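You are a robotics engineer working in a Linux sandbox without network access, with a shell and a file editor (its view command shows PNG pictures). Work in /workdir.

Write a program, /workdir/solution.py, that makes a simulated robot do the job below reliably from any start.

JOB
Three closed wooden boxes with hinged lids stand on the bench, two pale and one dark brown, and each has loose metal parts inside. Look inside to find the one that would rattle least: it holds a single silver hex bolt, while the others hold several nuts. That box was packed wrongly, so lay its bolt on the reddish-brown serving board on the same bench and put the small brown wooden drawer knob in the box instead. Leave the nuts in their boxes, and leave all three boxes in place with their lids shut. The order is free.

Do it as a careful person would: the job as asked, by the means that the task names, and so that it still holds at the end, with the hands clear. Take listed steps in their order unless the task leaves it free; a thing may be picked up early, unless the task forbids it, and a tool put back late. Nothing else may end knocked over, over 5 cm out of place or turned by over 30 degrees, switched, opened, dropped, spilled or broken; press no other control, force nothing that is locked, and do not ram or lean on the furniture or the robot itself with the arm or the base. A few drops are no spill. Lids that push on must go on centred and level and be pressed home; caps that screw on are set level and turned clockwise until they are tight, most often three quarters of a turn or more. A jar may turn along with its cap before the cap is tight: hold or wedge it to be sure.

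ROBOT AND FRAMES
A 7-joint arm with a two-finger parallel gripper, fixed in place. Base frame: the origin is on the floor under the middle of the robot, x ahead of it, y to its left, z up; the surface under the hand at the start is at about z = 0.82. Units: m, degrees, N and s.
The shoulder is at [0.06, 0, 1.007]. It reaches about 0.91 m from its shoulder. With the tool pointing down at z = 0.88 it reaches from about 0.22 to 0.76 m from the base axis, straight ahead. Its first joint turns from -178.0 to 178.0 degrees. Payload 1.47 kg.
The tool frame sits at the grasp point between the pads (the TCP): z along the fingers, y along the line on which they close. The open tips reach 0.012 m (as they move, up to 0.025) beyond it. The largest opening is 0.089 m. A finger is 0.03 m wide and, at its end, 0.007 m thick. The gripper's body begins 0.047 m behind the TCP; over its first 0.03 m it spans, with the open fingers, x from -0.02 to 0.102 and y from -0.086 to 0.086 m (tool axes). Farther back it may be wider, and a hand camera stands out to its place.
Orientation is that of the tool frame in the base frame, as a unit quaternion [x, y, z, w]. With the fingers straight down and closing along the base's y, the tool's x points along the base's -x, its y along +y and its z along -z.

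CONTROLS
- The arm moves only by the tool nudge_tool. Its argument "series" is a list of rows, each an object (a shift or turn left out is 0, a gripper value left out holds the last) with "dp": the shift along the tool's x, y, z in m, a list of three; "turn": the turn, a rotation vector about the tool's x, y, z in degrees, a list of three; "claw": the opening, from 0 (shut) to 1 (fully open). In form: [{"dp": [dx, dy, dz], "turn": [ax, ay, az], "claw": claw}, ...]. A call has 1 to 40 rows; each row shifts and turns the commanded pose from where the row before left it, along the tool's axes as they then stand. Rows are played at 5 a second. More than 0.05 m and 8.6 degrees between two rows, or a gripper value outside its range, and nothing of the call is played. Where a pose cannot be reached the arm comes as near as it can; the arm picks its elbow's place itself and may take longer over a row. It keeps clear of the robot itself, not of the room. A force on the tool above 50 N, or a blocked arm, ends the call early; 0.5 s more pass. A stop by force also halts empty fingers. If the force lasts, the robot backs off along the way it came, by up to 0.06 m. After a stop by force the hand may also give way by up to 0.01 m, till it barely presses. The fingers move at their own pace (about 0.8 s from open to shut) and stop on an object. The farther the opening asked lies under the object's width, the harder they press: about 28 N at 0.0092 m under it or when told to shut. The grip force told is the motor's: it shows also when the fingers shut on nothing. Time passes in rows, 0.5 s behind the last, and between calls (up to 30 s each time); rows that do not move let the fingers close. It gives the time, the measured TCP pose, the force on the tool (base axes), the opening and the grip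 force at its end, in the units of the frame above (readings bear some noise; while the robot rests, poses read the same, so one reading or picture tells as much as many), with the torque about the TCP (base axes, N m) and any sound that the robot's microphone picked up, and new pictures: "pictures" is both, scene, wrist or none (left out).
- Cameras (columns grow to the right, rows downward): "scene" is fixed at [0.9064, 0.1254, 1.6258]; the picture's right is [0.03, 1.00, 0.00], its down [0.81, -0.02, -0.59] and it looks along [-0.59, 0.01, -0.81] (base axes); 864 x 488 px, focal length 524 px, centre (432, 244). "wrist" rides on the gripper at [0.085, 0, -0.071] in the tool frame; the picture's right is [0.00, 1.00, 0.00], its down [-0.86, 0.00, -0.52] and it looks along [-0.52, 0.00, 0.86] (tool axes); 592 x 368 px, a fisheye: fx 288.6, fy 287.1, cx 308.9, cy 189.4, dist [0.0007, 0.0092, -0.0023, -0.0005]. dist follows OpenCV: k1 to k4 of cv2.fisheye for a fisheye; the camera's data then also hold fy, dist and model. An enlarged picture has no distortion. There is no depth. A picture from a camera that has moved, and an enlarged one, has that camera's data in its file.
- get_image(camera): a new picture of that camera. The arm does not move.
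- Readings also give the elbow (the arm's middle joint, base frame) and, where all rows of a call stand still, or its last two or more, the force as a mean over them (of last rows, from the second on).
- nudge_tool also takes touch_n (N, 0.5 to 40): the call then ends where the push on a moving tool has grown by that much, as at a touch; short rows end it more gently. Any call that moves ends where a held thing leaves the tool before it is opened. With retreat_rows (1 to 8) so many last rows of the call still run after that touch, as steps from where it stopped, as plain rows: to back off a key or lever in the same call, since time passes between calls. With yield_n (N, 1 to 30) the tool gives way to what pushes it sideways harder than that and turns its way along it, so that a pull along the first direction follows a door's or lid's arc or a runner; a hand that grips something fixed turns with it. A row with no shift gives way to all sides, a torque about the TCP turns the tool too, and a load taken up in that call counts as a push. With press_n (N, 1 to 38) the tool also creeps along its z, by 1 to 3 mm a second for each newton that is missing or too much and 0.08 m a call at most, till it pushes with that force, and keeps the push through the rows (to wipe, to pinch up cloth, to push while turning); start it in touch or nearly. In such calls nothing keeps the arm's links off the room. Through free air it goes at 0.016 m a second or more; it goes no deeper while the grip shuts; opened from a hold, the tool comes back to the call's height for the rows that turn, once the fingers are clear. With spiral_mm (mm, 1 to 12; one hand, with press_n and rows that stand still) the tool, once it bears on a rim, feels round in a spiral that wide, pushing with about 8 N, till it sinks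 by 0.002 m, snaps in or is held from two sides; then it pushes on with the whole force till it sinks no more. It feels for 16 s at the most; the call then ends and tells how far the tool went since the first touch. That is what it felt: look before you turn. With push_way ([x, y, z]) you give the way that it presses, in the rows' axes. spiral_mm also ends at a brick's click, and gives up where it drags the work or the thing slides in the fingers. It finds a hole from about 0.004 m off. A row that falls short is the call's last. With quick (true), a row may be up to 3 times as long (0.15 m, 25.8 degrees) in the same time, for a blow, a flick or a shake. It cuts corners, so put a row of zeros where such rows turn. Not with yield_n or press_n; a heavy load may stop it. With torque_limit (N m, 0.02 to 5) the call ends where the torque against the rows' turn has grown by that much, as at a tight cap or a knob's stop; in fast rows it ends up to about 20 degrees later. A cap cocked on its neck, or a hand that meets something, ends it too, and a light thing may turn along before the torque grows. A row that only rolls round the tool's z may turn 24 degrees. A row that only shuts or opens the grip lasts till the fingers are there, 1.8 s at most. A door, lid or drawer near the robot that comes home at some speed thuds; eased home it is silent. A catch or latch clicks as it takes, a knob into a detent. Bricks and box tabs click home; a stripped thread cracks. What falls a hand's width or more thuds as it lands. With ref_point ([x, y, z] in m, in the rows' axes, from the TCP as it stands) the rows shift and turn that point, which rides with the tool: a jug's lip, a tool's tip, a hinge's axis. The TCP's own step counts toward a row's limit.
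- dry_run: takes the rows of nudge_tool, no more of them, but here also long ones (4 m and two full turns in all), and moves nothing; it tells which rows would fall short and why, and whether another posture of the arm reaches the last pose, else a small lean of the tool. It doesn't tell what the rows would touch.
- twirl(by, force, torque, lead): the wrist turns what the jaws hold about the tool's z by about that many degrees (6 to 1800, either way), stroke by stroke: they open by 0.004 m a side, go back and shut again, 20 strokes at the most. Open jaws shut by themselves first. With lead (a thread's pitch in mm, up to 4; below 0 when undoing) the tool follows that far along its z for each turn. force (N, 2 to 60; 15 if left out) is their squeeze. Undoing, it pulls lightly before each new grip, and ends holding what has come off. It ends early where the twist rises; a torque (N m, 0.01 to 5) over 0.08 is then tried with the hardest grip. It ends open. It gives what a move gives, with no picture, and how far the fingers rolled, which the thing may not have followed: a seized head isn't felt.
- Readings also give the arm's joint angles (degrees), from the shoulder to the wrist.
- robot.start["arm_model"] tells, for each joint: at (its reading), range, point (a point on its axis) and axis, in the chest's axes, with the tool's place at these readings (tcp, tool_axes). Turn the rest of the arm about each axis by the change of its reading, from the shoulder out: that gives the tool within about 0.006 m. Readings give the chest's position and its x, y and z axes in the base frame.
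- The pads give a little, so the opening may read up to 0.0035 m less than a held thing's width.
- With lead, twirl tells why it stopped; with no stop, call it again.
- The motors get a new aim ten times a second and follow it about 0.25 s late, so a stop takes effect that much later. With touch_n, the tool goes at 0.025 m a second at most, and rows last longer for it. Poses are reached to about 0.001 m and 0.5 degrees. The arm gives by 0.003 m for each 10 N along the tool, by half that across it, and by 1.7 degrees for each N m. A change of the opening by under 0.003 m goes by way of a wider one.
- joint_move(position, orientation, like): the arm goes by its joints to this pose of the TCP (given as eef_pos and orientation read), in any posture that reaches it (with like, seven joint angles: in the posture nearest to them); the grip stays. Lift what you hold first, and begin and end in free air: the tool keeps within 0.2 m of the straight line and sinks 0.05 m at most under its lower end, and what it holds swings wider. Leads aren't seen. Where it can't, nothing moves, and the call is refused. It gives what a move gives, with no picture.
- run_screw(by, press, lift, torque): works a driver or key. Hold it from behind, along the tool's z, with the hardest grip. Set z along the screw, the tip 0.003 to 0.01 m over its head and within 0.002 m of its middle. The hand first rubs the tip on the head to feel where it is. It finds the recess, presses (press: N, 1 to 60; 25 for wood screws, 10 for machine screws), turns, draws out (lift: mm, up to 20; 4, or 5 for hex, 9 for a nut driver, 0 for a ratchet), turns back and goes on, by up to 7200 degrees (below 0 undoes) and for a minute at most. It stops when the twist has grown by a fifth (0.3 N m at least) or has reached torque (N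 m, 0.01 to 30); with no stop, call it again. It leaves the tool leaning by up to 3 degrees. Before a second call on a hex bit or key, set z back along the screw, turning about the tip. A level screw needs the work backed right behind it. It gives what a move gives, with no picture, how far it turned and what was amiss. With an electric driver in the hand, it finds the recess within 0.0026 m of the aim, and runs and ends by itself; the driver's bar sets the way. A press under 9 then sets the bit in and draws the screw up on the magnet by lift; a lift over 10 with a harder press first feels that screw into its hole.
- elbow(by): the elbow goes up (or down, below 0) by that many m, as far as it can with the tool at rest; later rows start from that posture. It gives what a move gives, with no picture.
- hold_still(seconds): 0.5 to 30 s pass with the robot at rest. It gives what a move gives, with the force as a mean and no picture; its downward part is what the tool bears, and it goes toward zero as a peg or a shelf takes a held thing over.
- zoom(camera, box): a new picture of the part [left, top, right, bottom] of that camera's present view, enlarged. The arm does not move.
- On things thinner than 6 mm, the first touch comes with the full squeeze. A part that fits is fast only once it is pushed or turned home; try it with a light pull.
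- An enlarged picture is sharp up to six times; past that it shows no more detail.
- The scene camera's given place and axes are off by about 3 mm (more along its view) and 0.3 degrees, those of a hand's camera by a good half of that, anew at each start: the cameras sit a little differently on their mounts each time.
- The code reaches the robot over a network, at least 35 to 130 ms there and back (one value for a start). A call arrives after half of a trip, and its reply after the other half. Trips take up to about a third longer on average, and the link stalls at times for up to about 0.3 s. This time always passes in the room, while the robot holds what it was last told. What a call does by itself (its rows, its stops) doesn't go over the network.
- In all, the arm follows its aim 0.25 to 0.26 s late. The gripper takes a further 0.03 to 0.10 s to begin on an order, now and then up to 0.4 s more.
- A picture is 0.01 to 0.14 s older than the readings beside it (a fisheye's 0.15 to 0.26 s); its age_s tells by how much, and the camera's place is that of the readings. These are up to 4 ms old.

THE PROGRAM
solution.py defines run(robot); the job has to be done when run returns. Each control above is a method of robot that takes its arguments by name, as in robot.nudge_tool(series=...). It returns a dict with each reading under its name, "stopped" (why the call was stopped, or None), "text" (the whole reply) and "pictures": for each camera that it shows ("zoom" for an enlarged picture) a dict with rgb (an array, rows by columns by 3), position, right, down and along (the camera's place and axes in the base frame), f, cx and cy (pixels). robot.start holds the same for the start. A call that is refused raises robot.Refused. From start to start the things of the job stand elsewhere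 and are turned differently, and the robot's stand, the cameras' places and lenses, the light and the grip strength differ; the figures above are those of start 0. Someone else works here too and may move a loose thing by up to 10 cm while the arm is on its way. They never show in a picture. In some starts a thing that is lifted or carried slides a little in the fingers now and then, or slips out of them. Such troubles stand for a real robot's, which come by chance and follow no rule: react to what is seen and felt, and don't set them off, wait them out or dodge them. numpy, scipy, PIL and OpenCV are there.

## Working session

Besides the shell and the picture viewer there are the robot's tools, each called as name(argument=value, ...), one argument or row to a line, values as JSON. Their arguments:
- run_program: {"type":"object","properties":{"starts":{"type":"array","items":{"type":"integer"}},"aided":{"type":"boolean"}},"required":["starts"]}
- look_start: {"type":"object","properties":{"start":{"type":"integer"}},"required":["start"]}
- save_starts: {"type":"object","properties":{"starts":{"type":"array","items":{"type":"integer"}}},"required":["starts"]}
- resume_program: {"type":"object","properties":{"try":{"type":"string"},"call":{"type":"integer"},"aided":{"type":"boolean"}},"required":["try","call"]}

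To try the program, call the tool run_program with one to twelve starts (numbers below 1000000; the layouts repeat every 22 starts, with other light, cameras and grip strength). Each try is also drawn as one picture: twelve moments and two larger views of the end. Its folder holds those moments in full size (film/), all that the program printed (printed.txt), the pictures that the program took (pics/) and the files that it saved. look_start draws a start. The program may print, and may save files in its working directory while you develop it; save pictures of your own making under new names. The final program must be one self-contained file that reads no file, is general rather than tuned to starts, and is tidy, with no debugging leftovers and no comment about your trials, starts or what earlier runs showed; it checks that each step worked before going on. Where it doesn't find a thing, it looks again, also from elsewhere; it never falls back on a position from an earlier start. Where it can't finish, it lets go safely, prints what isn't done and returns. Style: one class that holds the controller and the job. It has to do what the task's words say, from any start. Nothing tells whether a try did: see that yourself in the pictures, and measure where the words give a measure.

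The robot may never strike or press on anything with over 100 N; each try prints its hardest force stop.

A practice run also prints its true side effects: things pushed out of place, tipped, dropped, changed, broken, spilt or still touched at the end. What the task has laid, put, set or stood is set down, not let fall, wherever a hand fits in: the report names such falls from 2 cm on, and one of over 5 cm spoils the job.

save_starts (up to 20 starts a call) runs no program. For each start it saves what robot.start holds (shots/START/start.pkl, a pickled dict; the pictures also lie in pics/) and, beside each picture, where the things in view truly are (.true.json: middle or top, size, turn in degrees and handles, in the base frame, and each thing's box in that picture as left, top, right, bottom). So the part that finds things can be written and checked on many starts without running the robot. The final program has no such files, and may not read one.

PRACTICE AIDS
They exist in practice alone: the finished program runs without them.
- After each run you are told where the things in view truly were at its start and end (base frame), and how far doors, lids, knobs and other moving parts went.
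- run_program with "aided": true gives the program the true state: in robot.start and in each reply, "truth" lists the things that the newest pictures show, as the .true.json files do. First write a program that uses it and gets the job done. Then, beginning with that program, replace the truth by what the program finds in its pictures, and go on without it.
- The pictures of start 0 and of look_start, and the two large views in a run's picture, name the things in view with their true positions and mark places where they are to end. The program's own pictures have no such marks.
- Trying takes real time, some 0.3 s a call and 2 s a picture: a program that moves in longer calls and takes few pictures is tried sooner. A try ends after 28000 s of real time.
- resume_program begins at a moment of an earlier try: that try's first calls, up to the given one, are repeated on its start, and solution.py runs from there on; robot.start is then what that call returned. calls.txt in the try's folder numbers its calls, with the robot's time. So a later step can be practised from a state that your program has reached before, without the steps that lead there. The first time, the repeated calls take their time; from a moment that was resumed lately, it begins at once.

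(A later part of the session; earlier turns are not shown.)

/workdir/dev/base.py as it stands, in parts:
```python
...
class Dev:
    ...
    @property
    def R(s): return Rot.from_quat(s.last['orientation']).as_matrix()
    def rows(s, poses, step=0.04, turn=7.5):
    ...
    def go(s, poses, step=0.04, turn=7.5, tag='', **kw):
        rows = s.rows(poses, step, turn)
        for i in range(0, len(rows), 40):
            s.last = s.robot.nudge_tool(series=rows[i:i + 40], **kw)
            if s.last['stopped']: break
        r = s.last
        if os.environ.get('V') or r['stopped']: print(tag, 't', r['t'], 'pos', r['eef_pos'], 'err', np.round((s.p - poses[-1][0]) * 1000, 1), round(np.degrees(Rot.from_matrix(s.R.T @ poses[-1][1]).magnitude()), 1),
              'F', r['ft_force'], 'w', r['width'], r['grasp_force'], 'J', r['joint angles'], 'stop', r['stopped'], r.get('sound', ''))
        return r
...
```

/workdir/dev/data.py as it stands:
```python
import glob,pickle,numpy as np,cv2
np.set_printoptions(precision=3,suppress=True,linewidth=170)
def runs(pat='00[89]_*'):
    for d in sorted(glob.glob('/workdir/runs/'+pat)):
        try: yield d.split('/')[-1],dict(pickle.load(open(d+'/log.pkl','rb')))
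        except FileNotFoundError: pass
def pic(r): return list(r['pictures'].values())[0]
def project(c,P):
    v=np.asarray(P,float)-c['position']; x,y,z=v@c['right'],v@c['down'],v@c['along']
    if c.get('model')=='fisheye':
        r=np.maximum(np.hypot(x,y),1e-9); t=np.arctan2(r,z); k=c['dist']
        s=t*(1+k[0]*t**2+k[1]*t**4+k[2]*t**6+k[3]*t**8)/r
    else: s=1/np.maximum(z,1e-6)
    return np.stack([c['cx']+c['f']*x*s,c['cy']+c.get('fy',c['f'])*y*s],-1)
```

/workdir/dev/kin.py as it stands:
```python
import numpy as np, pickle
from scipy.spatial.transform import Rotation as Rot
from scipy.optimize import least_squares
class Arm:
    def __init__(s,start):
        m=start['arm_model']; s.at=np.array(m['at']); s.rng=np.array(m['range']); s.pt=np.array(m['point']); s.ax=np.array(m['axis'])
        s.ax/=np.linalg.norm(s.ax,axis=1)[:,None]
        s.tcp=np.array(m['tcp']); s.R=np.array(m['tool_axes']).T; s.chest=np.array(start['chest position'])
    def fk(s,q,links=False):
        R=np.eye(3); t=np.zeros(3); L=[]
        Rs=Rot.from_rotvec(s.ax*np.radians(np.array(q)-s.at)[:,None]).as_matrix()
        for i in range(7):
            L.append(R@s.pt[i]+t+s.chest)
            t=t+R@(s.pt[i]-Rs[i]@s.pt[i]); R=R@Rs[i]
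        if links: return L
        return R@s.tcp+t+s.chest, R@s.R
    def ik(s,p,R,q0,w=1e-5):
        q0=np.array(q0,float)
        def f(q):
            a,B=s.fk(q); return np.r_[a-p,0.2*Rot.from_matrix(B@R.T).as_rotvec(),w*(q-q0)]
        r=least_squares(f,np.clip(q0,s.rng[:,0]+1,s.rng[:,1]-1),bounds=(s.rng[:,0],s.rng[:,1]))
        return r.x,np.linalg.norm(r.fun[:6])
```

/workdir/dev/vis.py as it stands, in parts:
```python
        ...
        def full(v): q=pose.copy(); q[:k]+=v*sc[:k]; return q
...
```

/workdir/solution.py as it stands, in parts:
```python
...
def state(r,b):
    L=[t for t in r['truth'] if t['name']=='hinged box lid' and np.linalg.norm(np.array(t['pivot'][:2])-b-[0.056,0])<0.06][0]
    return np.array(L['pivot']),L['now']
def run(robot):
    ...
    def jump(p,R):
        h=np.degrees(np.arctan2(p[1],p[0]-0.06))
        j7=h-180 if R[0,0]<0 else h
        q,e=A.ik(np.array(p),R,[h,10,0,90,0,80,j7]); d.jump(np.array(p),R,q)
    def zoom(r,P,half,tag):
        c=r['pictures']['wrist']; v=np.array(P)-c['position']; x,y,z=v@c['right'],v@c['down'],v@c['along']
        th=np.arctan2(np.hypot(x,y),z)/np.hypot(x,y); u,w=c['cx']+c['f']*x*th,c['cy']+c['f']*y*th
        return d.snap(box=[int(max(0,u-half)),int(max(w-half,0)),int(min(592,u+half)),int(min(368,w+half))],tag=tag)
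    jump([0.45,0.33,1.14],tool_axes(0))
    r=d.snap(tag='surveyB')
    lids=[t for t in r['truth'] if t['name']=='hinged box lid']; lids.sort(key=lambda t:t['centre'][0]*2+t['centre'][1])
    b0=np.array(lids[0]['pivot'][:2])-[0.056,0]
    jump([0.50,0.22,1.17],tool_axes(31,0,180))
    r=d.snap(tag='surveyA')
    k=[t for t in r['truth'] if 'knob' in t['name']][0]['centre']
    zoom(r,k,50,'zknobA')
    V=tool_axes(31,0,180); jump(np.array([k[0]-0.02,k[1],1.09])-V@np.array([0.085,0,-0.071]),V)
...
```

View /workdir/view/show.png

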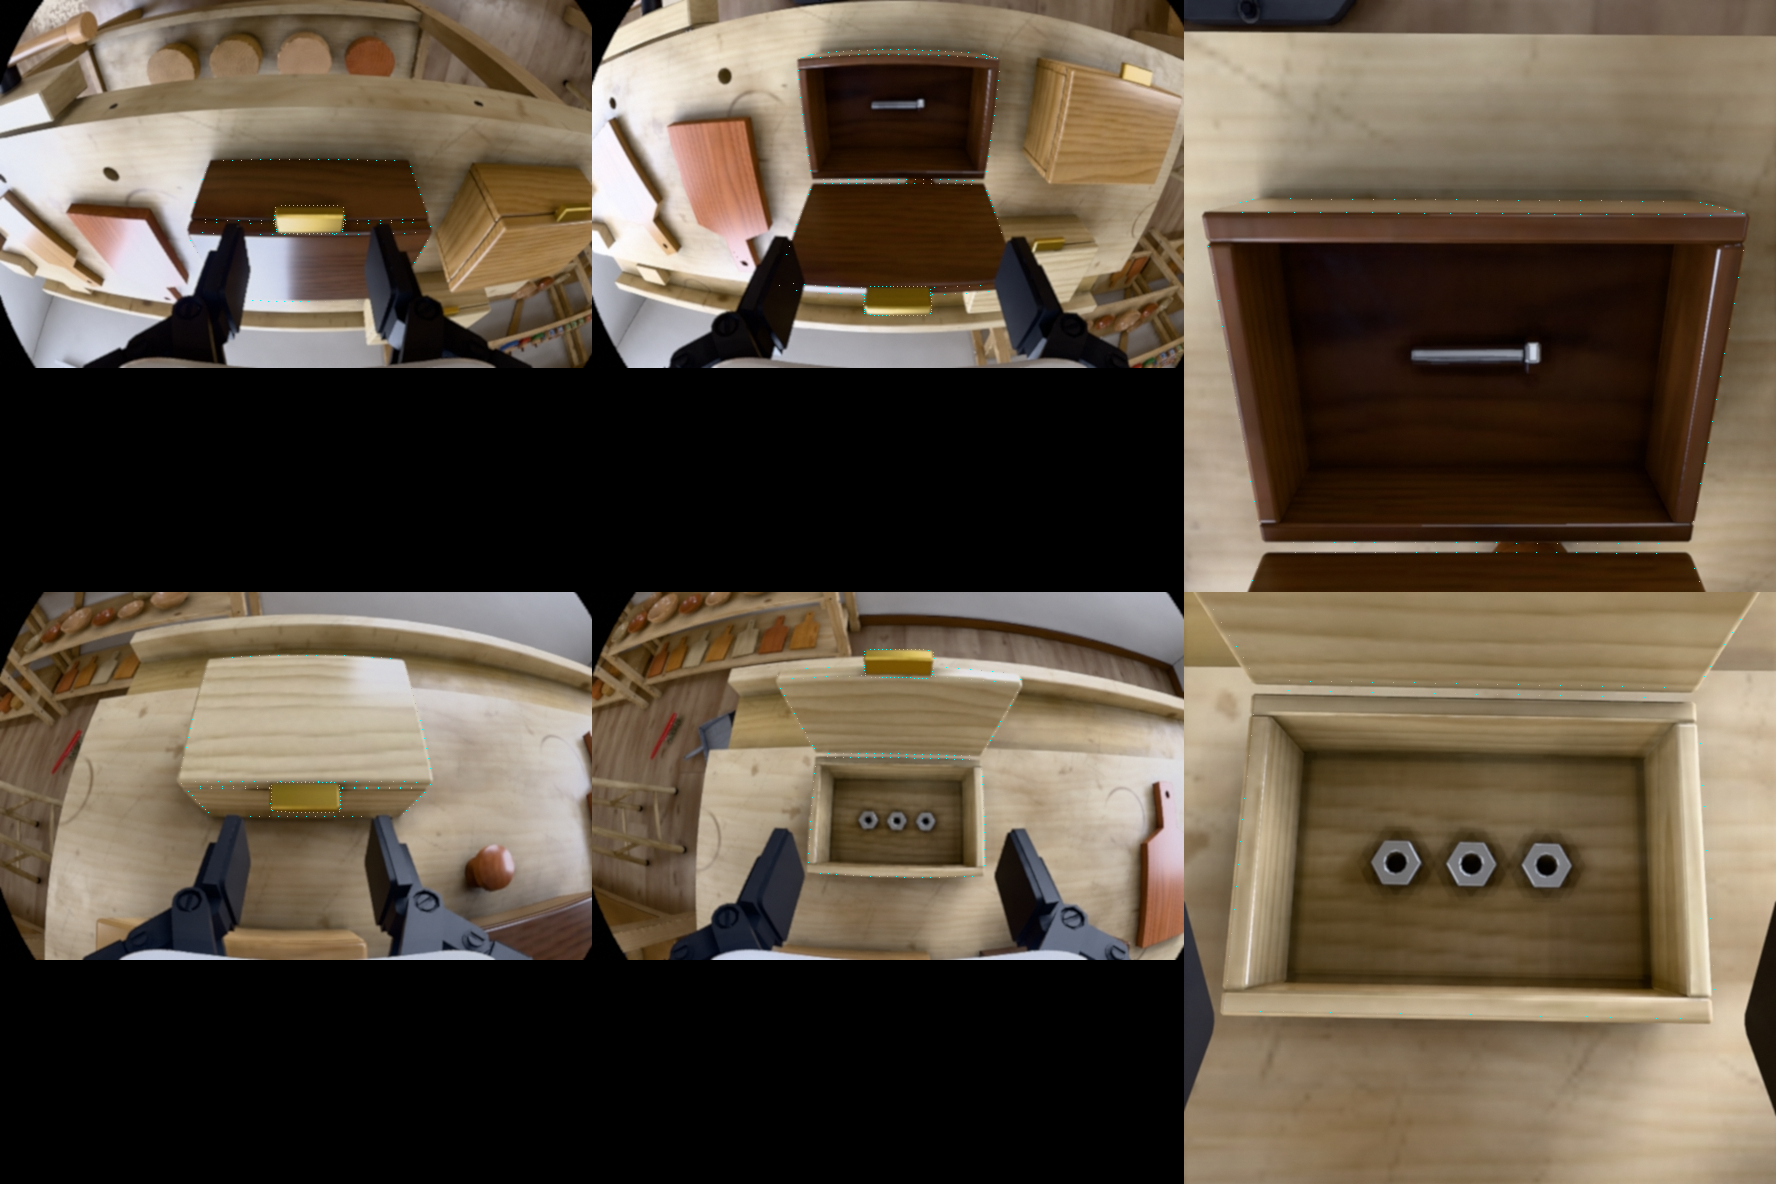

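```bash
cd /workdir
cat > dev/p1.py <<'E'
"""Find the box with the single bolt, lay the bolt on the red board and put the knob in its place."""
import itertools
from types import SimpleNamespace as Item

import cv2
import numpy as np
from scipy import ndimage
from scipy.spatial.transform import Rotation


class BoxJob:
    """Arm control, vision and the job itself. Metres, degrees and newtons, in the base frame."""

    BENCH = 0.82
    FLOOR = BENCH + 0.008
    BOARD_TOP = BENCH + 0.016
    WORK_AREA = ((0.28, 0.92), (-0.30, 0.76))
    UP = np.array([0.0, 0.0, 1.0])

    # A box's pose is (x, y, yaw, lid angle); its own x runs from the tab to the hinge.
    BODY = np.array([0.055, 0.0795, 0.030])
    WALL = 0.009
    HINGE = np.array([0.056, 0.0, 0.060])
    LID = (np.array([-0.056, 0.0, 0.0055]), np.array([0.0547, 0.079, 0.0047]))
    TAB = (np.array([-0.1185, 0.0, 0.005]), np.array([0.008, 0.020, 0.004]))
    TAB_GRIP = np.array([-0.123, 0.0, 0.0055])
    LID_OPEN = 97.0

    BOLT_LENGTH = 0.050
    BOLT_SHANK = 0.008
    KNOB_WIDTH = 0.037
    KNOB_HEIGHT = 0.034
    KNOB_BRIM = 0.024

    FULL_OPEN = 0.089
    CAMERA = np.array([0.085, 0.0, -0.071])
    CAMERA_LEAN = 31.0
    PAD_CORNER = np.array([-0.009, 0.0, 0.020])

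    def __init__(self, robot):
        self.robot = robot
        self.state = robot.start
        model = robot.start["arm_model"]
        self.joint_zero = np.array(model["at"], float)
        self.joint_range = np.array(model["range"], float)
        self.joint_points = np.array(model["point"], float) + robot.start["chest position"]
        axes = np.array(model["axis"], float)
        self.joint_axes = axes / np.linalg.norm(axes, axis=1, keepdims=True)
        self.tool_zero = (np.array(model["tcp"], float) + robot.start["chest position"],
                          Rotation.from_matrix(np.array(model["tool_axes"], float).T).as_matrix())
        self.hand_clouds = {}
        self.mount = np.zeros(6)
        self.bench_tone = np.array([0.14, 0.18])
        self.boxes = []
        self.board = None
        self.knob = None
        self.held = None
        self.todo = []

    # ---------------------------------------------------------------- geometry

    @staticmethod
    def turn(axis, angle):
        c, s = np.cos(np.radians(angle)), np.sin(np.radians(angle))
        if axis == "z":
            return np.array([[c, -s, 0], [s, c, 0], [0, 0, 1.0]])
        return np.array([[c, 0, s], [0, 1.0, 0], [-s, 0, c]])

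    def hand(self, yaw, lean=0.0):
        """Tool axes with the fingers down, leaning towards the heading `yaw`, the camera behind them."""
        return self.turn("z", yaw) @ self.turn("y", -lean) @ np.diag([-1.0, 1.0, -1.0])

    def heading(self, point):
        x, y = np.asarray(point)[:2] - self.joint_points[0, :2]
        return float(np.degrees(np.arctan2(y, x)))

    @staticmethod
    def tip(width):
        """How far the fingertips reach beyond the TCP at this opening."""
        return 0.055 * np.sqrt(1 - (width / 0.11 - 0.148) ** 2) - 0.030

    def box_parts(self, pose):
        """Body, lid and tab as cuboids (centre, axes, half sizes)."""
        axes = self.turn("z", pose[2])
        foot = np.array([pose[0], pose[1], self.BENCH])
        hinge, swung = foot + axes @ self.HINGE, axes @ self.turn("y", pose[3])
        return [(foot + self.BODY[2] * self.UP, axes, self.BODY)] + [
            (hinge + swung @ centre, swung, half) for centre, half in (self.LID, self.TAB)]

    def box_solids(self, pose):
        """The cuboids that a hand can meet: an open box is hollow."""
        parts = self.box_parts(pose)
        if pose[3] < 45:
            return parts
        centre, axes, half = parts[0]
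        walls = []
        for axis, side in ((0, -1), (0, 1), (1, -1), (1, 1), (2, -1)):
            size = half.copy()
            size[axis] = (self.WALL if axis < 2 else self.FLOOR - self.BENCH) / 2
            walls.append((centre + side * (half[axis] - size[axis]) * axes[:, axis], axes, size))
        return walls + parts[1:]

    def obstacles(self, without=None):
        solids = [s for box in self.boxes if box is not without for s in self.box_solids(box.pose)]
        if self.board is not None:
            solids += self.board.solids
        if self.knob is not None and self.knob is not without and self.knob is not self.held:
            half = np.array([self.KNOB_WIDTH, self.KNOB_WIDTH, self.KNOB_HEIGHT]) / 2
            solids.append((self.knob.at + half[2] * self.UP, np.eye(3), half))
        return solids

    @staticmethod
    def distance(points, solids):
        """Distance of each point to the nearest cuboid, negative inside."""
        nearest = np.full(points.shape[:-1], 1.0)
        for centre, axes, half in solids:
            out = np.abs((points - centre) @ axes) - half
            gap = np.linalg.norm(np.maximum(out, 0), axis=-1) + np.minimum(out.max(-1), 0)
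            nearest = np.minimum(nearest, gap)
        return nearest

    def hand_parts(self, width):
        """Points on the fingers' parts, then on the rest of the hand, in tool axes."""
        key = round(width, 3)
        if key not in self.hand_clouds:
            y, z = key / 2, self.tip(key)
            finger = [(0.016, y, y + 0.007, z - 0.008, z), (0.016, y, y + 0.014, z - 0.040, z - 0.007),
                      (0.015, y, y + 0.025, z - 0.050, z - 0.033), (0.015, y - 0.008, y + 0.038, z - 0.065, z - 0.048),
                      (0.010, y - 0.008, 0.056 + 0.74 * y, z - 0.095, z - 0.057 - 0.24 * y)]
            blocks = [((-x, x), (s * y0, s * y1), (z0, z1)) for x, y0, y1, z0, z1 in finger for s in (-1, 1)]
            blocks += [((-0.026, 0.029), (-0.052, 0.052), (-0.080, -0.042)),
                       ((-0.033, 0.034), (-0.052, 0.052), (-0.120, -0.080)),
                       ((-0.039, 0.039), (-0.048, 0.048), (-0.210, -0.120)),
                       ((-0.012, 0.012), (-0.075, 0.075), (-0.175, -0.148)),
                       ((-0.058, -0.030), (-0.020, 0.020), (-0.118, -0.078)),
                       ((0.035, 0.085), (-0.010, 0.010), (-0.125, -0.092)),
                       ((0.075, 0.108), (-0.016, 0.016), (-0.098, -0.062))]
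            clouds = []
            for block in blocks:
                ticks = [np.linspace(a, b, 2 + int(abs(b - a) / 0.011)) for a, b in block]
                grid = np.stack(np.meshgrid(*ticks, indexing="ij"), -1)
                skin = np.ones(grid.shape[:3], bool)
                skin[1:-1, 1:-1, 1:-1] = False
                clouds.append(grid[skin])
            self.hand_clouds[key] = clouds
        return self.hand_clouds[key]

    def clearance(self, poses, width, solids, ground=None, load=None):
        """Least gap between the hand, with its load, and the solids and the bench.

        With `ground`, the fingers are meant to come down to that level, and nothing under it counts for them.
        """
        clouds = self.hand_parts(width)
        fingers = np.vstack(clouds[:4] + ([] if load is None else [load]))
        rest = np.vstack(clouds[4:])
        higher = solids if ground is None else [
            s for s in solids if s[0][2] + np.abs(s[1][2]) @ s[2] > ground + 0.003]
        least = 1.0
        for cloud, near, level in ((fingers, higher, self.BENCH if ground is None else 0), (rest, solids, self.BENCH)):
            points = np.concatenate([p + cloud @ axes.T for p, axes in poses])
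            top = max([s[0][2] + np.abs(s[1][2]) @ s[2] for s in near], default=0)
            least = min(least, points[:, 2].min() - level)
            for solid in near:
                reach = np.abs(solid[1]) @ solid[2] + 0.04
                close = points[points[:, 2] < top + 0.04]
                close = close[(np.abs(close - solid[0]) < reach).all(1)]
                least = min(least, self.distance(close, [solid]).min(initial=0.04))
        return least

    # ---------------------------------------------------------------- kinematics

    def forward(self, joints):
        """Tool pose, and each joint's point and axis."""
        steps = Rotation.from_rotvec(self.joint_axes * np.radians(joints - self.joint_zero)[:, None]).as_matrix()
        rot, shift, points, axes = np.eye(3), np.zeros(3), [], []
        for point, axis, step in zip(self.joint_points, self.joint_axes, steps):
            points.append(rot @ point + shift)
            axes.append(rot @ axis)
            shift = shift + rot @ (point - step @ point)
            rot = rot @ step
        return rot @ self.tool_zero[0] + shift, rot @ self.tool_zero[1], np.array(points), np.array(axes)

    def inverse(self, position, axes, seed=None):
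        """Joint angles with the elbow on top and room to every limit, or None."""
        if seed is None:
            heading = self.heading(position)
            yaw = np.degrees(np.arctan2(-axes[0, 1], axes[1, 1]))
            seed = [heading, 15, 0, 95, 0, 65, (heading - yaw) % 360 - 180]
        joints, free = np.array(seed, float), [0, 1, 3, 4, 5, 6]
        for _ in range(30):
            p, rot, points, spins = self.forward(joints)
            error = np.r_[position - p, 0.3 * Rotation.from_matrix(axes @ rot.T).as_rotvec()]
            if np.linalg.norm(error) < 3e-4:
                joints[6] = (joints[6] + 180) % 360 - 180
                inside = (joints > self.joint_range[:, 0] + 10) & (joints < self.joint_range[:, 1] - 10)
                return joints if inside.all() and 38 < joints[3] < 162 and joints[5] > 12 else None
            jac = np.hstack([np.cross(spins, p - points), 0.3 * spins])[free].T
            step = np.degrees(jac.T @ np.linalg.solve(jac @ jac.T + 1e-5 * np.eye(6), error))
            joints[free] += step * min(1.0, 20 / np.abs(step).max())
        return None

    def arm_clearance(self, poses, solids):
        """Least gap between wrist and forearm and the solids along these poses; negative if out of reach."""
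        joints, balls = None, []
        for position, axes in poses:
            before, joints = joints, self.inverse(position, axes, joints)
            if joints is None or (before is not None and np.abs(joints - before).max() > 60):
                return -1.0
            _, _, points, spins = self.forward(joints)
            balls += [position - 0.23 * axes[:, 2], points[5] + 0.04 * spins[5], points[5] - 0.04 * spins[5]]
            balls += list(np.linspace(points[5], points[3], 10))
        return self.distance(np.array(balls), solids).min() - 0.05

    @staticmethod
    def subdivide(poses, step, angle):
        """The poses after the first, with enough of them in between."""
        out = []
        for (p0, axes0), (p1, axes1) in zip(poses, poses[1:]):
            spin = Rotation.from_matrix(axes0.T @ axes1).as_rotvec()
            count = max(1, int(np.ceil(max(np.linalg.norm(p1 - p0) / step, np.degrees(np.linalg.norm(spin)) / angle))))
            out += [(p0 + (p1 - p0) * k / count, axes0 @ Rotation.from_rotvec(spin * k / count).as_matrix())
                    for k in range(1, count + 1)]
        return out

    def route(self, start, goal, width, load=None):
        """A short, clear way between two poses, low with a load, or None."""
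        ends = [self.inverse(*start), self.inverse(*goal)]
        if ends[0] is None:
            ends[0] = self.joints
        if ends[1] is None:
            return None
        solids = self.obstacles()
        gaps = [self.clearance([pose], width, solids, load=load) for pose in (start, goal)]
        need = min(0.018, 0.8 * min(gaps))
        turned = np.abs(ends[1] - ends[0])[4:].max()
        stops = [None] + list(itertools.product((0.34, 0.42, 0.50, 0.58), (0.0, 0.1, 0.2, 0.3, 0.4)))
        ways = [([start[0], goal[0]], 0, 1)]
        for height, stop, rise, sink in itertools.product(np.arange(0.94, 1.2, 0.04), stops, (0, 1), (0, 1)):
            if (rise and height < start[0][2] + 0.01) or (sink and height < goal[0][2] + 0.01):
                continue
            corners = [xy for xy in (start[0][:2] if rise else None, stop, goal[0][:2] if sink else None)
                       if xy is not None]
            if corners:
                way = [start[0]] + [np.array([*xy, height]) for xy in corners] + [goal[0]]
                ways.append((way, rise, len(way) - 1 - sink))
        lift_cost = 0.0 if load is None else 2.5
        ways.sort(key=lambda w: np.linalg.norm(np.diff(w[0], axis=0), axis=1).sum()
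                  + lift_cost * max(p[2] for p in w[0]))
        shares = np.linspace(0, 1, 41)
        attitudes = [start[1]] + [self.forward(ends[0] + s * (ends[1] - ends[0]))[1] for s in shares[1:-1]] + [goal[1]]
        for way, first, last in ways:
            run = np.r_[0, np.cumsum(np.linalg.norm(np.diff(way, axis=0), axis=1) + 1e-6)]
            poses = [start]
            for k in range(1, len(way)):
                share = np.clip((run[k - 1:k + 1] - run[first]) / max(run[last] - run[first], 1e-6), 0, 1)
                count = int(max((run[k] - run[k - 1]) / 0.02, (share[1] - share[0]) * turned / 12)) + 1
                poses += [(way[k - 1] + (way[k] - way[k - 1]) * t, attitudes[round(40 * np.interp(t, (0, 1), share))])
                          for t in np.arange(1, count + 1) / count]
            poses[-1] = goal
            if all(self.clearance(part, width, solids, load=load) >= need for part in (poses[::4], poses)) \
                    and self.arm_clearance(poses[1:], solids) > 0.008:
                return poses[1:]
        return None

    # ---------------------------------------------------------------- moving

    @property
    def pose(self):
        return np.array(self.state["eef_pos"], float), Rotation.from_quat(self.state["orientation"]).as_matrix()

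    @property
    def joints(self):
        return np.array(self.state["joint angles"], float)

    @property
    def width(self):
        return float(self.state["width"])

    def follow(self, poses, step=0.035, width=None, **options):
        """Go through the poses; tell why the arm stopped early, if it did."""
        track = [self.pose] + self.subdivide([self.pose] + list(poses), step, 7.5)
        rows = [{"dp": (a.T @ (q - p)).tolist(), "turn": Rotation.from_matrix(a.T @ b).as_rotvec(degrees=True).tolist()}
                for (p, a), (q, b) in zip(track, track[1:])]
        if width is not None:
            rows[0]["claw"] = min(1.0, width / self.FULL_OPEN)
        for k in range(0, len(rows), 40):
            self.state = self.robot.nudge_tool(series=rows[k:k + 40], **options)
            if self.state["stopped"]:
                return str(self.state["stopped"])
        return None

    def set_opening(self, width):
        self.state = self.robot.nudge_tool(series=[{"claw": float(np.clip(width / self.FULL_OPEN, 0, 1))}] * 2)

    def settle(self, goal):
        """Take out what is left of the error at a pose, and make sure that the hand is there."""
        for _ in range(2):
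            if np.linalg.norm(self.pose[0] - goal[0]) > 0.0018:
                self.follow([goal], step=0.01)
        if np.linalg.norm(self.pose[0] - goal[0]) > 0.008:
            raise RuntimeError("the hand did not get where it was sent")

    def travel(self, goal, width=None):
        """Go through free air to a pose, with the fingers at `width` or as they are."""
        load = None if self.held is None else self.held.load
        way = self.route(self.pose, goal, max(self.width, width or 0), load)
        if way is None:
            raise RuntimeError("there is no clear way for the hand")
        stopped = self.follow(self.thin(way), step=0.045, width=width)
        self.check_hold()
        if stopped:
            raise RuntimeError(f"the arm was stopped on its way ({stopped})")
        self.settle(goal)

    def thin(self, poses):
        """Every pose is kept where the way bends, every other one along straight stretches."""
        kept, skipped = [poses[0]], False
        for here, after in zip(poses[1:], poses[2:]):
            straight = np.linalg.norm(here[0] - (kept[-1][0] + after[0]) / 2) < 0.002
            skipped = straight and not skipped
            if not skipped:
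                kept.append(here)
        return kept + poses[-1:]

    def feel_down(self, lowest):
        """Sink slowly till the hand bears on something; tell whether it did."""
        position, axes = self.pose
        goal = np.array([position[0], position[1], lowest])
        return self.follow([(goal, axes)], step=0.0012, touch_n=3.0) is not None

    def rise(self, by, step=0.02):
        position, axes = self.pose
        return self.follow([(position + by * self.UP, axes)], step=step)

E
cat > dev/p2.py <<'E'
    # ---------------------------------------------------------------- pictures

    def view_from(self, picture, pose=None, width=None):
        """A picture with its colour tones, and a mask of the pixels that show the room and not the hand."""
        view = Item(**picture)
        view.fisheye = picture.get("model") == "fisheye"
        view.fy = picture.get("fy", picture["f"])
        view.frame = np.array([picture["right"], picture["down"], picture["along"]], float).T
        view.image = cv2.GaussianBlur(picture["rgb"].astype(np.float32), (0, 0), 0.7) + 6
        free = np.ones(view.image.shape[:2], np.uint8)
        if view.fisheye:
            rows, columns = np.indices(free.shape)
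            free[np.hypot(columns - view.cx, rows - view.cy) > 1.07 * view.f] = 0
        if pose is not None:
            for cloud in self.hand_parts(width)[:11]:
                points = pose[0] + cloud @ pose[1].T
                points = points[(points - view.position) @ view.along > 0.01]
                if len(points) > 2:
                    hull = cv2.convexHull(np.clip(self.project(view, points), -4000, 4000).astype(np.int32))
                    cv2.fillConvexPoly(free, hull, 0)
        view.free = ndimage.minimum_filter(free, int(view.f / 22) | 1, mode="nearest")
        view.free[[0, 1, -2, -1]] = view.free[:, [0, 1, -2, -1]] = 0
        return view

    def snap(self):
        return self.view_from(self.robot.get_image(camera="wrist")["pictures"]["wrist"], self.pose, self.width)

    def enlarge(self, view, point, radius):
        """A new, enlarged picture of the place round a point of the present view."""
        size = np.array(view.free.shape[::-1])
        middle = self.project(view, point)
        half = 1.1 * radius * view.f / np.linalg.norm(point - view.position)
        box = np.clip(np.r_[middle - half, middle + half], 0, np.r_[size, size]).astype(int)
        if (box[2:] - box[:2]).min() < 24:
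            return view
        reply = self.robot.zoom(camera="wrist", box=box.tolist())
        return self.view_from(reply["pictures"]["zoom"], self.pose, self.width)

    def eye(self, view, mount=None):
        """The hand camera's place and axes, corrected for how it sits on its mount."""
        mount = self.mount if mount is None else mount
        return view.position + view.frame @ mount[:3], view.frame @ Rotation.from_rotvec(mount[3:]).as_matrix()

    def project(self, view, points, mount=None):
        position, frame = self.eye(view, mount)
        x, y, z = np.moveaxis((np.asarray(points) - position) @ frame, -1, 0)
        if view.fisheye:
            radius = np.maximum(np.hypot(x, y), 1e-9)
            angle = np.arctan2(radius, z)
            scale = angle * np.polyval([*view.dist[::-1], 1], angle ** 2) / radius
        else:
            scale = 1 / np.maximum(z, 1e-4)
        return np.stack([view.cx + view.f * x * scale, view.cy + view.fy * y * scale], -1)

    @staticmethod
    def sample(image, pixels):
        return cv2.remap(image, (pixels - 0.5).astype(np.float32), None, cv2.INTER_LINEAR, borderValue=1)

    def is_free(self, view, pixels):
        return cv2.remap(view.free, (pixels - 0.5).astype(np.float32), None, cv2.INTER_NEAREST) > 0

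    @staticmethod
    def hidden(points, eye, solids, grow):
        """Which points lie in or behind the solids, seen from the eye."""
        out = np.zeros(points.shape[:-1], bool)
        for centre, axes, half in solids:
            origin, ray = (points - centre) @ axes, (eye - points) @ axes
            ray = np.where(np.abs(ray) < 1e-9, 1e-9, ray)
            a, b = (-half - grow - origin) / ray, (half + grow - origin) / ray
            out |= np.minimum(np.maximum(a, b).min(-1), 1) > np.maximum(np.minimum(a, b).max(-1), 0)
        return out

    def plan_view(self, view, height, area, cell, behind=()):
        """The picture as a map of a level plane, with tones counted from the bench's own."""
        xs, ys = (np.arange(a, b, cell) for a, b in area)
        points = np.stack(np.meshgrid(xs, ys, [height], indexing="ij"), -1)[:, :, 0]
        pixels = self.project(view, points)
        tone = np.log(self.sample(view.image, pixels) + 1e-3)
        warm = tone[..., 0] - tone[..., 1] - self.bench_tone[0]
        gold = tone[..., 1] - tone[..., 2] - self.bench_tone[1]
        seen = self.is_free(view, pixels) & ~self.hidden(points, self.eye(view)[0], behind, 0.002)
        return Item(points=points, warm=warm, gold=gold, light=tone[..., 1], seen=seen, cell=cell)

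    @staticmethod
    def around(point, radius):
        return [(v - radius, v + radius) for v in point[:2]]

    @staticmethod
    def disc(diameter):
        return cv2.getStructuringElement(cv2.MORPH_ELLIPSE, (int(diameter) | 1,) * 2)

    def blobs(self, chart, mask, speck):
        """The patches of a mask that are thicker than `speck`, with their measures."""
        mask = cv2.morphologyEx(mask.astype(np.uint8), cv2.MORPH_OPEN, self.disc(speck / chart.cell))
        labels, _ = ndimage.label(mask)
        edge = ndimage.binary_dilation(~chart.seen, iterations=2, border_value=1)
        found = []
        for label, window in enumerate(ndimage.find_objects(labels), 1):
            patch = ndimage.binary_fill_holes(labels[window] == label)
            xy = chart.points[window][patch][:, :2]
            if len(xy) < 12:
                continue
            middle, sides, angle = cv2.minAreaRect((xy * 1000).astype(np.float32))
            found.append(Item(xy=xy, centre=xy.mean(0), area=len(xy) * chart.cell ** 2, middle=np.array(middle) / 1000,
                              length=max(sides) / 1000 + chart.cell, breadth=min(sides) / 1000 + chart.cell,
                              angle=angle if sides[0] > sides[1] else angle + 90, cut=edge[window][patch].any(),
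                              warm=np.median(chart.warm[window][patch]), light=np.median(chart.light[window][patch])))
        return found

    def take_bench_tone(self, view):
        """Learn the camera's colour cast from the bare wood that fills most of a view from above."""
        chart = self.plan_view(view, self.BENCH, ((0.44, 0.72), (-0.15, 0.5)), 0.004)
        bare = chart.seen & (chart.light > np.median(chart.light[chart.seen]) - 0.1)
        self.bench_tone = self.bench_tone + [np.median(chart.warm[bare]), np.median(chart.gold[bare])]

    @staticmethod
    def brass(warm, gold):
        return np.minimum(gold - 2 * warm, 1.2 * gold)

    # ---------------------------------------------------------------- finding boxes

    def box_edges(self, view, pose, reach):
        """Points on a box's visible edges, and how much of an edge the picture has to either side of each."""
        eye, parts = self.eye(view)[0], self.box_parts(pose)
        local, along, owner = [], [], []
        for index, (centre, axes, half) in enumerate(parts):
            facing = (eye - centre) @ axes
            for k, (si, sj) in itertools.product(range(3), itertools.product((-1, 1), repeat=2)):
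                i, j = (k + 1) % 3, (k + 2) % 3
                faces = int(si * facing[i] > half[i]) + int(sj * facing[j] > half[j])
                if faces == 0 or (faces == 2 and index == 2):
                    continue
                line = np.zeros((max(1, int(half[k] / (0.001 if index == 2 else 0.004))), 3))
                line[:, i], line[:, j] = si * half[i], sj * half[j]
                line[:, k] = 0.9 * half[k] * ((np.arange(len(line)) + 0.5) * 2 / len(line) - 1)
                local.append(line)
                along += [axes[:, k]] * len(line)
                owner += [index] * len(line)
        edges = Item(view=view, local=np.vstack(local), owner=np.array(owner))
        points = self.edge_points(edges, pose)
        pixels = self.project(view, points)
        keep = self.is_free(view, pixels[None])[0] & ~self.hidden(points, eye, parts, -0.0003)
        if keep.sum() < 20:
            return None
        edges.local, edges.owner, edges.pixels = edges.local[keep], edges.owner[keep], pixels[keep]
        tangent = self.project(view, points[keep] + 0.001 * np.array(along)[keep]) - edges.pixels
        normal = np.c_[-tangent[:, 1], tangent[:, 0]] / np.linalg.norm(tangent, axis=1, keepdims=True)
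        normal *= np.sign(((edges.pixels - self.project(view, parts[2][0])) * normal).sum(1))[:, None]
        scale = view.f / np.linalg.norm(points[keep] - eye, axis=1)
        edges.gauge = normal / scale[:, None]
        edges.offsets = np.arange(-reach, reach + 1e-6, 0.00025)
        spots = edges.pixels[:, None] + (edges.offsets[None] * scale[:, None])[..., None] * normal[:, None]
        inner, outer = (self.sample(view.image, spots + side * 1.2 * normal[:, None]) for side in (-1, 1))
        change = (inner - outer) / ndimage.uniform_filter1d((inner + outer) / 2, 25, axis=1, mode="nearest")
        warm, gold = change[..., 0] - change[..., 1], change[..., 1] - change[..., 2]
        tones = [np.log(side + 1e-3) for side in (inner, outer)]
        yellow = [np.clip(self.brass(t[..., 0] - t[..., 1] - self.bench_tone[0],
                                     t[..., 1] - t[..., 2] - self.bench_tone[1]), 0, 0.6) for t in tones]
        edges.strength = np.where(edges.owner[:, None] == 2, 2 * np.maximum(yellow[0] - yellow[1], 0),
                                  np.sqrt(4 * warm ** 2 + 2 * gold ** 2 + change[..., 1] ** 2))
        edges.strength *= self.is_free(view, spots)
        return edges

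    def edge_points(self, edges, pose):
        centres, axes, _ = (np.array(column)[edges.owner] for column in zip(*self.box_parts(pose)))
        return centres + np.einsum("nij,nj->ni", axes, edges.local)

    def edge_shift(self, edges, pose, mount=None):
        """How far each edge point moves across its edge when the box is at `pose`."""
        return ((self.project(edges.view, self.edge_points(edges, pose), mount) - edges.pixels) * edges.gauge).sum(1)

    def search_box(self, view, pose):
        """The pose within about a centimetre that puts the most of the box's edges on the picture's."""
        edges = self.box_edges(view, pose, 0.022)
        if edges is None:
            return pose
        units = np.diag([0.0015, 0.0015, 1.5, 1.0])
        slopes = np.array([self.edge_shift(edges, pose + unit) for unit in units]) / 0.00025
        spans = [range(-7, 8), range(-7, 8), range(-4, 5), range(-5, 6) if pose[3] > 45 else [0]]
        trials = np.array(list(itertools.product(*spans)), np.float32)
        worth = ndimage.gaussian_filter1d(edges.strength / (edges.strength + 0.3), 3, axis=1)
        worth *= np.where(edges.owner == 2, 2, 1)[:, None]
        count = len(edges.offsets)
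        totals = [worth[np.arange(len(worth)), np.clip(part @ slopes + count / 2, 0, count - 1).astype(int)].sum(1)
                  for part in np.array_split(trials, 15)]
        return pose + trials[np.argmax(np.concatenate(totals))] @ units

    def match_edges(self, view, pose, reach):
        """Pair each edge point with the strongest edge of the picture within reach."""
        edges = self.box_edges(view, pose, reach)
        if edges is not None:
            best = (edges.strength * (1 - 0.4 * (edges.offsets / reach) ** 2)).argmax(1)
            peak = edges.strength[np.arange(len(best)), best]
            top = np.maximum(edges.strength - 0.8 * peak[:, None], 0) + 1e-9
            top *= np.abs(edges.offsets - edges.offsets[best, None]) < 0.0016
            edges.found = top @ edges.offsets / top.sum(1)
            edges.weight = np.minimum(peak / 0.2, 1) * (best > 0) * (best < len(edges.offsets) - 1)
        return edges

    def fit_boxes(self, views, poses, reaches=(0.003, 0.002), calibrate=False):
        """Refine box poses on the edges in the views, and the camera's mount with them if asked to."""
        poses = np.array(poses, float)
        units = np.array([0.001, 0.001, 0.5, 0.5])
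        mount_units = np.array([0.0017] * 3 + [0.003] * 3)
        for reach in reaches:
            matched = [(k, self.match_edges(view, pose, reach)) for view in views for k, pose in enumerate(poses)]
            for _ in range(3):
                normal, pull = 0.01 * np.eye(6 + poses.size), np.zeros(6 + poses.size)
                normal[:6, :6] += 12 * np.eye(6)
                pull[:6] -= 12 * self.mount / mount_units * calibrate
                for k, edges in matched:
                    if edges is None:
                        continue
                    shift = self.edge_shift(edges, poses[k])
                    jac = np.zeros((len(shift), len(pull)))
                    for i in range(4 if poses[k, 3] > 45 else 3):
                        jac[:, 6 + 4 * k + i] = self.edge_shift(edges, poses[k] + np.eye(4)[i] * units) - shift
                    for i in range(6 * calibrate):
                        jac[:, i] = self.edge_shift(edges, poses[k], self.mount + np.eye(6)[i] * mount_units) - shift
                    miss = edges.found - shift
                    weight = edges.weight / (1 + (miss / (0.3 * reach)) ** 2) / 0.001 ** 2
                    normal += jac.T @ (weight[:, None] * jac)
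                    pull += jac.T @ (weight * miss)
                step = np.linalg.solve(normal, pull)
                self.mount = self.mount + step[:6] * mount_units
                poses += step[6:].reshape(-1, 4) * units
        return poses

    def box_score(self, view, pose):
        """The shares of the wood's edges and of the tab's that the picture bears out."""
        edges = self.match_edges(view, pose, 0.004)
        if edges is None:
            return 0.0, 0.0
        good = edges.weight * (np.abs(edges.found) < 0.0022)
        return [good[part].sum() / max(part.sum(), 15) for part in (edges.owner < 2, edges.owner == 2)]

    def locate_box(self, view, guess):
        """The pose of a box near the guess and how well it fits, or None."""
        pose = self.fit_boxes([view], [self.search_box(view, np.array(guess, float))])[0]
        wood, tab = self.box_score(view, pose)
        return Item(pose=pose, score=wood + tab) if wood > 0.25 and tab > 0.4 else None

    def detect_boxes(self, view, lid=0.0):
        """All boxes with their lids at about this angle whose brass tabs show in the view."""
        tab = self.box_parts([0, 0, 0, lid])[2][0]
        chart = self.plan_view(view, tab[2], self.WORK_AREA, 0.001)
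        found = []
        for blob in self.blobs(chart, chart.seen & (self.brass(chart.warm, chart.gold) > 0.3), 0.005):
            if 0.028 < blob.length < 0.054 and blob.breadth < 0.03:
                yaw = blob.angle % 180 - 90
                guesses = [[*(blob.middle - (self.turn("z", a) @ tab)[:2]), a, lid] for a in (yaw, yaw + 180)]
                fits = [fit for fit in (self.locate_box(view, guess) for guess in guesses) if fit]
                if fits:
                    found.append(max(fits, key=lambda fit: fit.score))
        return found

E
cat > dev/off.py <<'E'
import sys; sys.path.insert(0,'/workdir/dev')
from data import *
from types import SimpleNamespace as NS
from scipy.spatial.transform import Rotation as Rot
import os
src=''.join(open(f'/workdir/dev/p{k}.py').read() for k in (1,2,'2b',3) if os.path.exists(f'/workdir/dev/p{k}.py'))
exec(compile(src,'sol','exec'))
CAMF=np.array([[0,1,0],[-0.8563,0,-0.5165],[-0.5165,0,0.8563]]).T
def view(J,c,w=0.089):
    if isinstance(c,dict) and 'pictures' in c: c=pic(c)
    R=np.array([c['right'],c['down'],c['along']]).T@CAMF.T
    return J.view_from(c,(c['position']-R@J.CAMERA,R),w)
def job(L): return BoxJob(NS(start=L['start']))
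def truth(r,b):
    t=min([t for t in r['truth'] if t['name']=='hinged box lid'],key=lambda t:np.linalg.norm(np.array(t['pivot'][:2])-b[:2]-[0.056,0]))
    yaw=np.degrees(np.arctan2(-t['axis'][0],t['axis'][1])); return np.array([*(np.array(t['pivot'])-BoxJob.turn('z',yaw)@[0.056,0,0])[:2],yaw,t['now']])
E
cat > dev/t5.py <<'E'
from off import *
import time
rng=np.random.default_rng(0); E={}
for n,L in runs():
    J=job(L); t0=time.time()
    A=view(J,L['surveyA']); J.take_bench_tone(A); B=view(J,L['surveyB'])
    fa,fb=J.detect_boxes(A),J.detect_boxes(B)
    out=f'{n[4:]:8} A{[round(float(f.score),1) for f in fa]} B{[round(float(f.score),1) for f in fb]}'
    P=sorted([f.pose for f in fb],key=lambda p:2*p[0]+p[1])
    P=J.fit_boxes([A,B,view(J,L['hov0'])],P,(0.006,0.005,0.004,0.003,0.002),True)
    out+=f' {np.round(J.mount*([1000]*3+[573]*3),1)} {time.time()-t0:.1f}s'
    for k,p in enumerate(P):
        E.setdefault(('joint',k),[]).append((p-truth(L['surveyB'],p))*[1000,1000,1,1])
        for tag,w in (('hov',0.089 if k==0 else 0.055),('pre',0.055),('in',0.089),('top',0.055),('end',0.055)):
            r=L[tag+str(k)]; T=truth(r,p); v=view(J,r,w)
            f=J.locate_box(v,T+rng.uniform(-1,1,4)*[.008,.008,4,3*(T[3]>1)])
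            if f is None: out+=f' MISS{tag}{k}'; continue
            E.setdefault((tag,k),[]).append([*((f.pose-T)*[1000,1000,1,1]),*J.box_score(v,f.pose),1000*(J.box_parts(f.pose)[2][0]-J.box_parts(T)[2][0])[0]])
    print(out)
for k,v in sorted(E.items()): v=np.array(v); print(k,'mean',np.round(v.mean(0),1),'sd',np.round(v.std(0),1),'min',np.round(v.min(0)[4:6],2))
E
cd dev; time python3 t5.py
```

```text
start1   A[1.0, 1.3, 1.6, 1.5] B[1.7, 1.7, 1.5] [-0.5  1.1 -0.6 -0.2 -1.6 -0.4] 4.7ssol:488: RuntimeWarning: invalid value encountered in divide
Traceback (most recent call last):
  File "/workdir/dev/t5.py", line 15, in <module>
    r=L[tag+str(k)]; T=truth(r,p); v=view(J,r,w)
      ~^^^^^^^^^^^^
KeyError: 'hov3'

real	0m11.184s
user	0m5.631s
sys	0m5.906s
```

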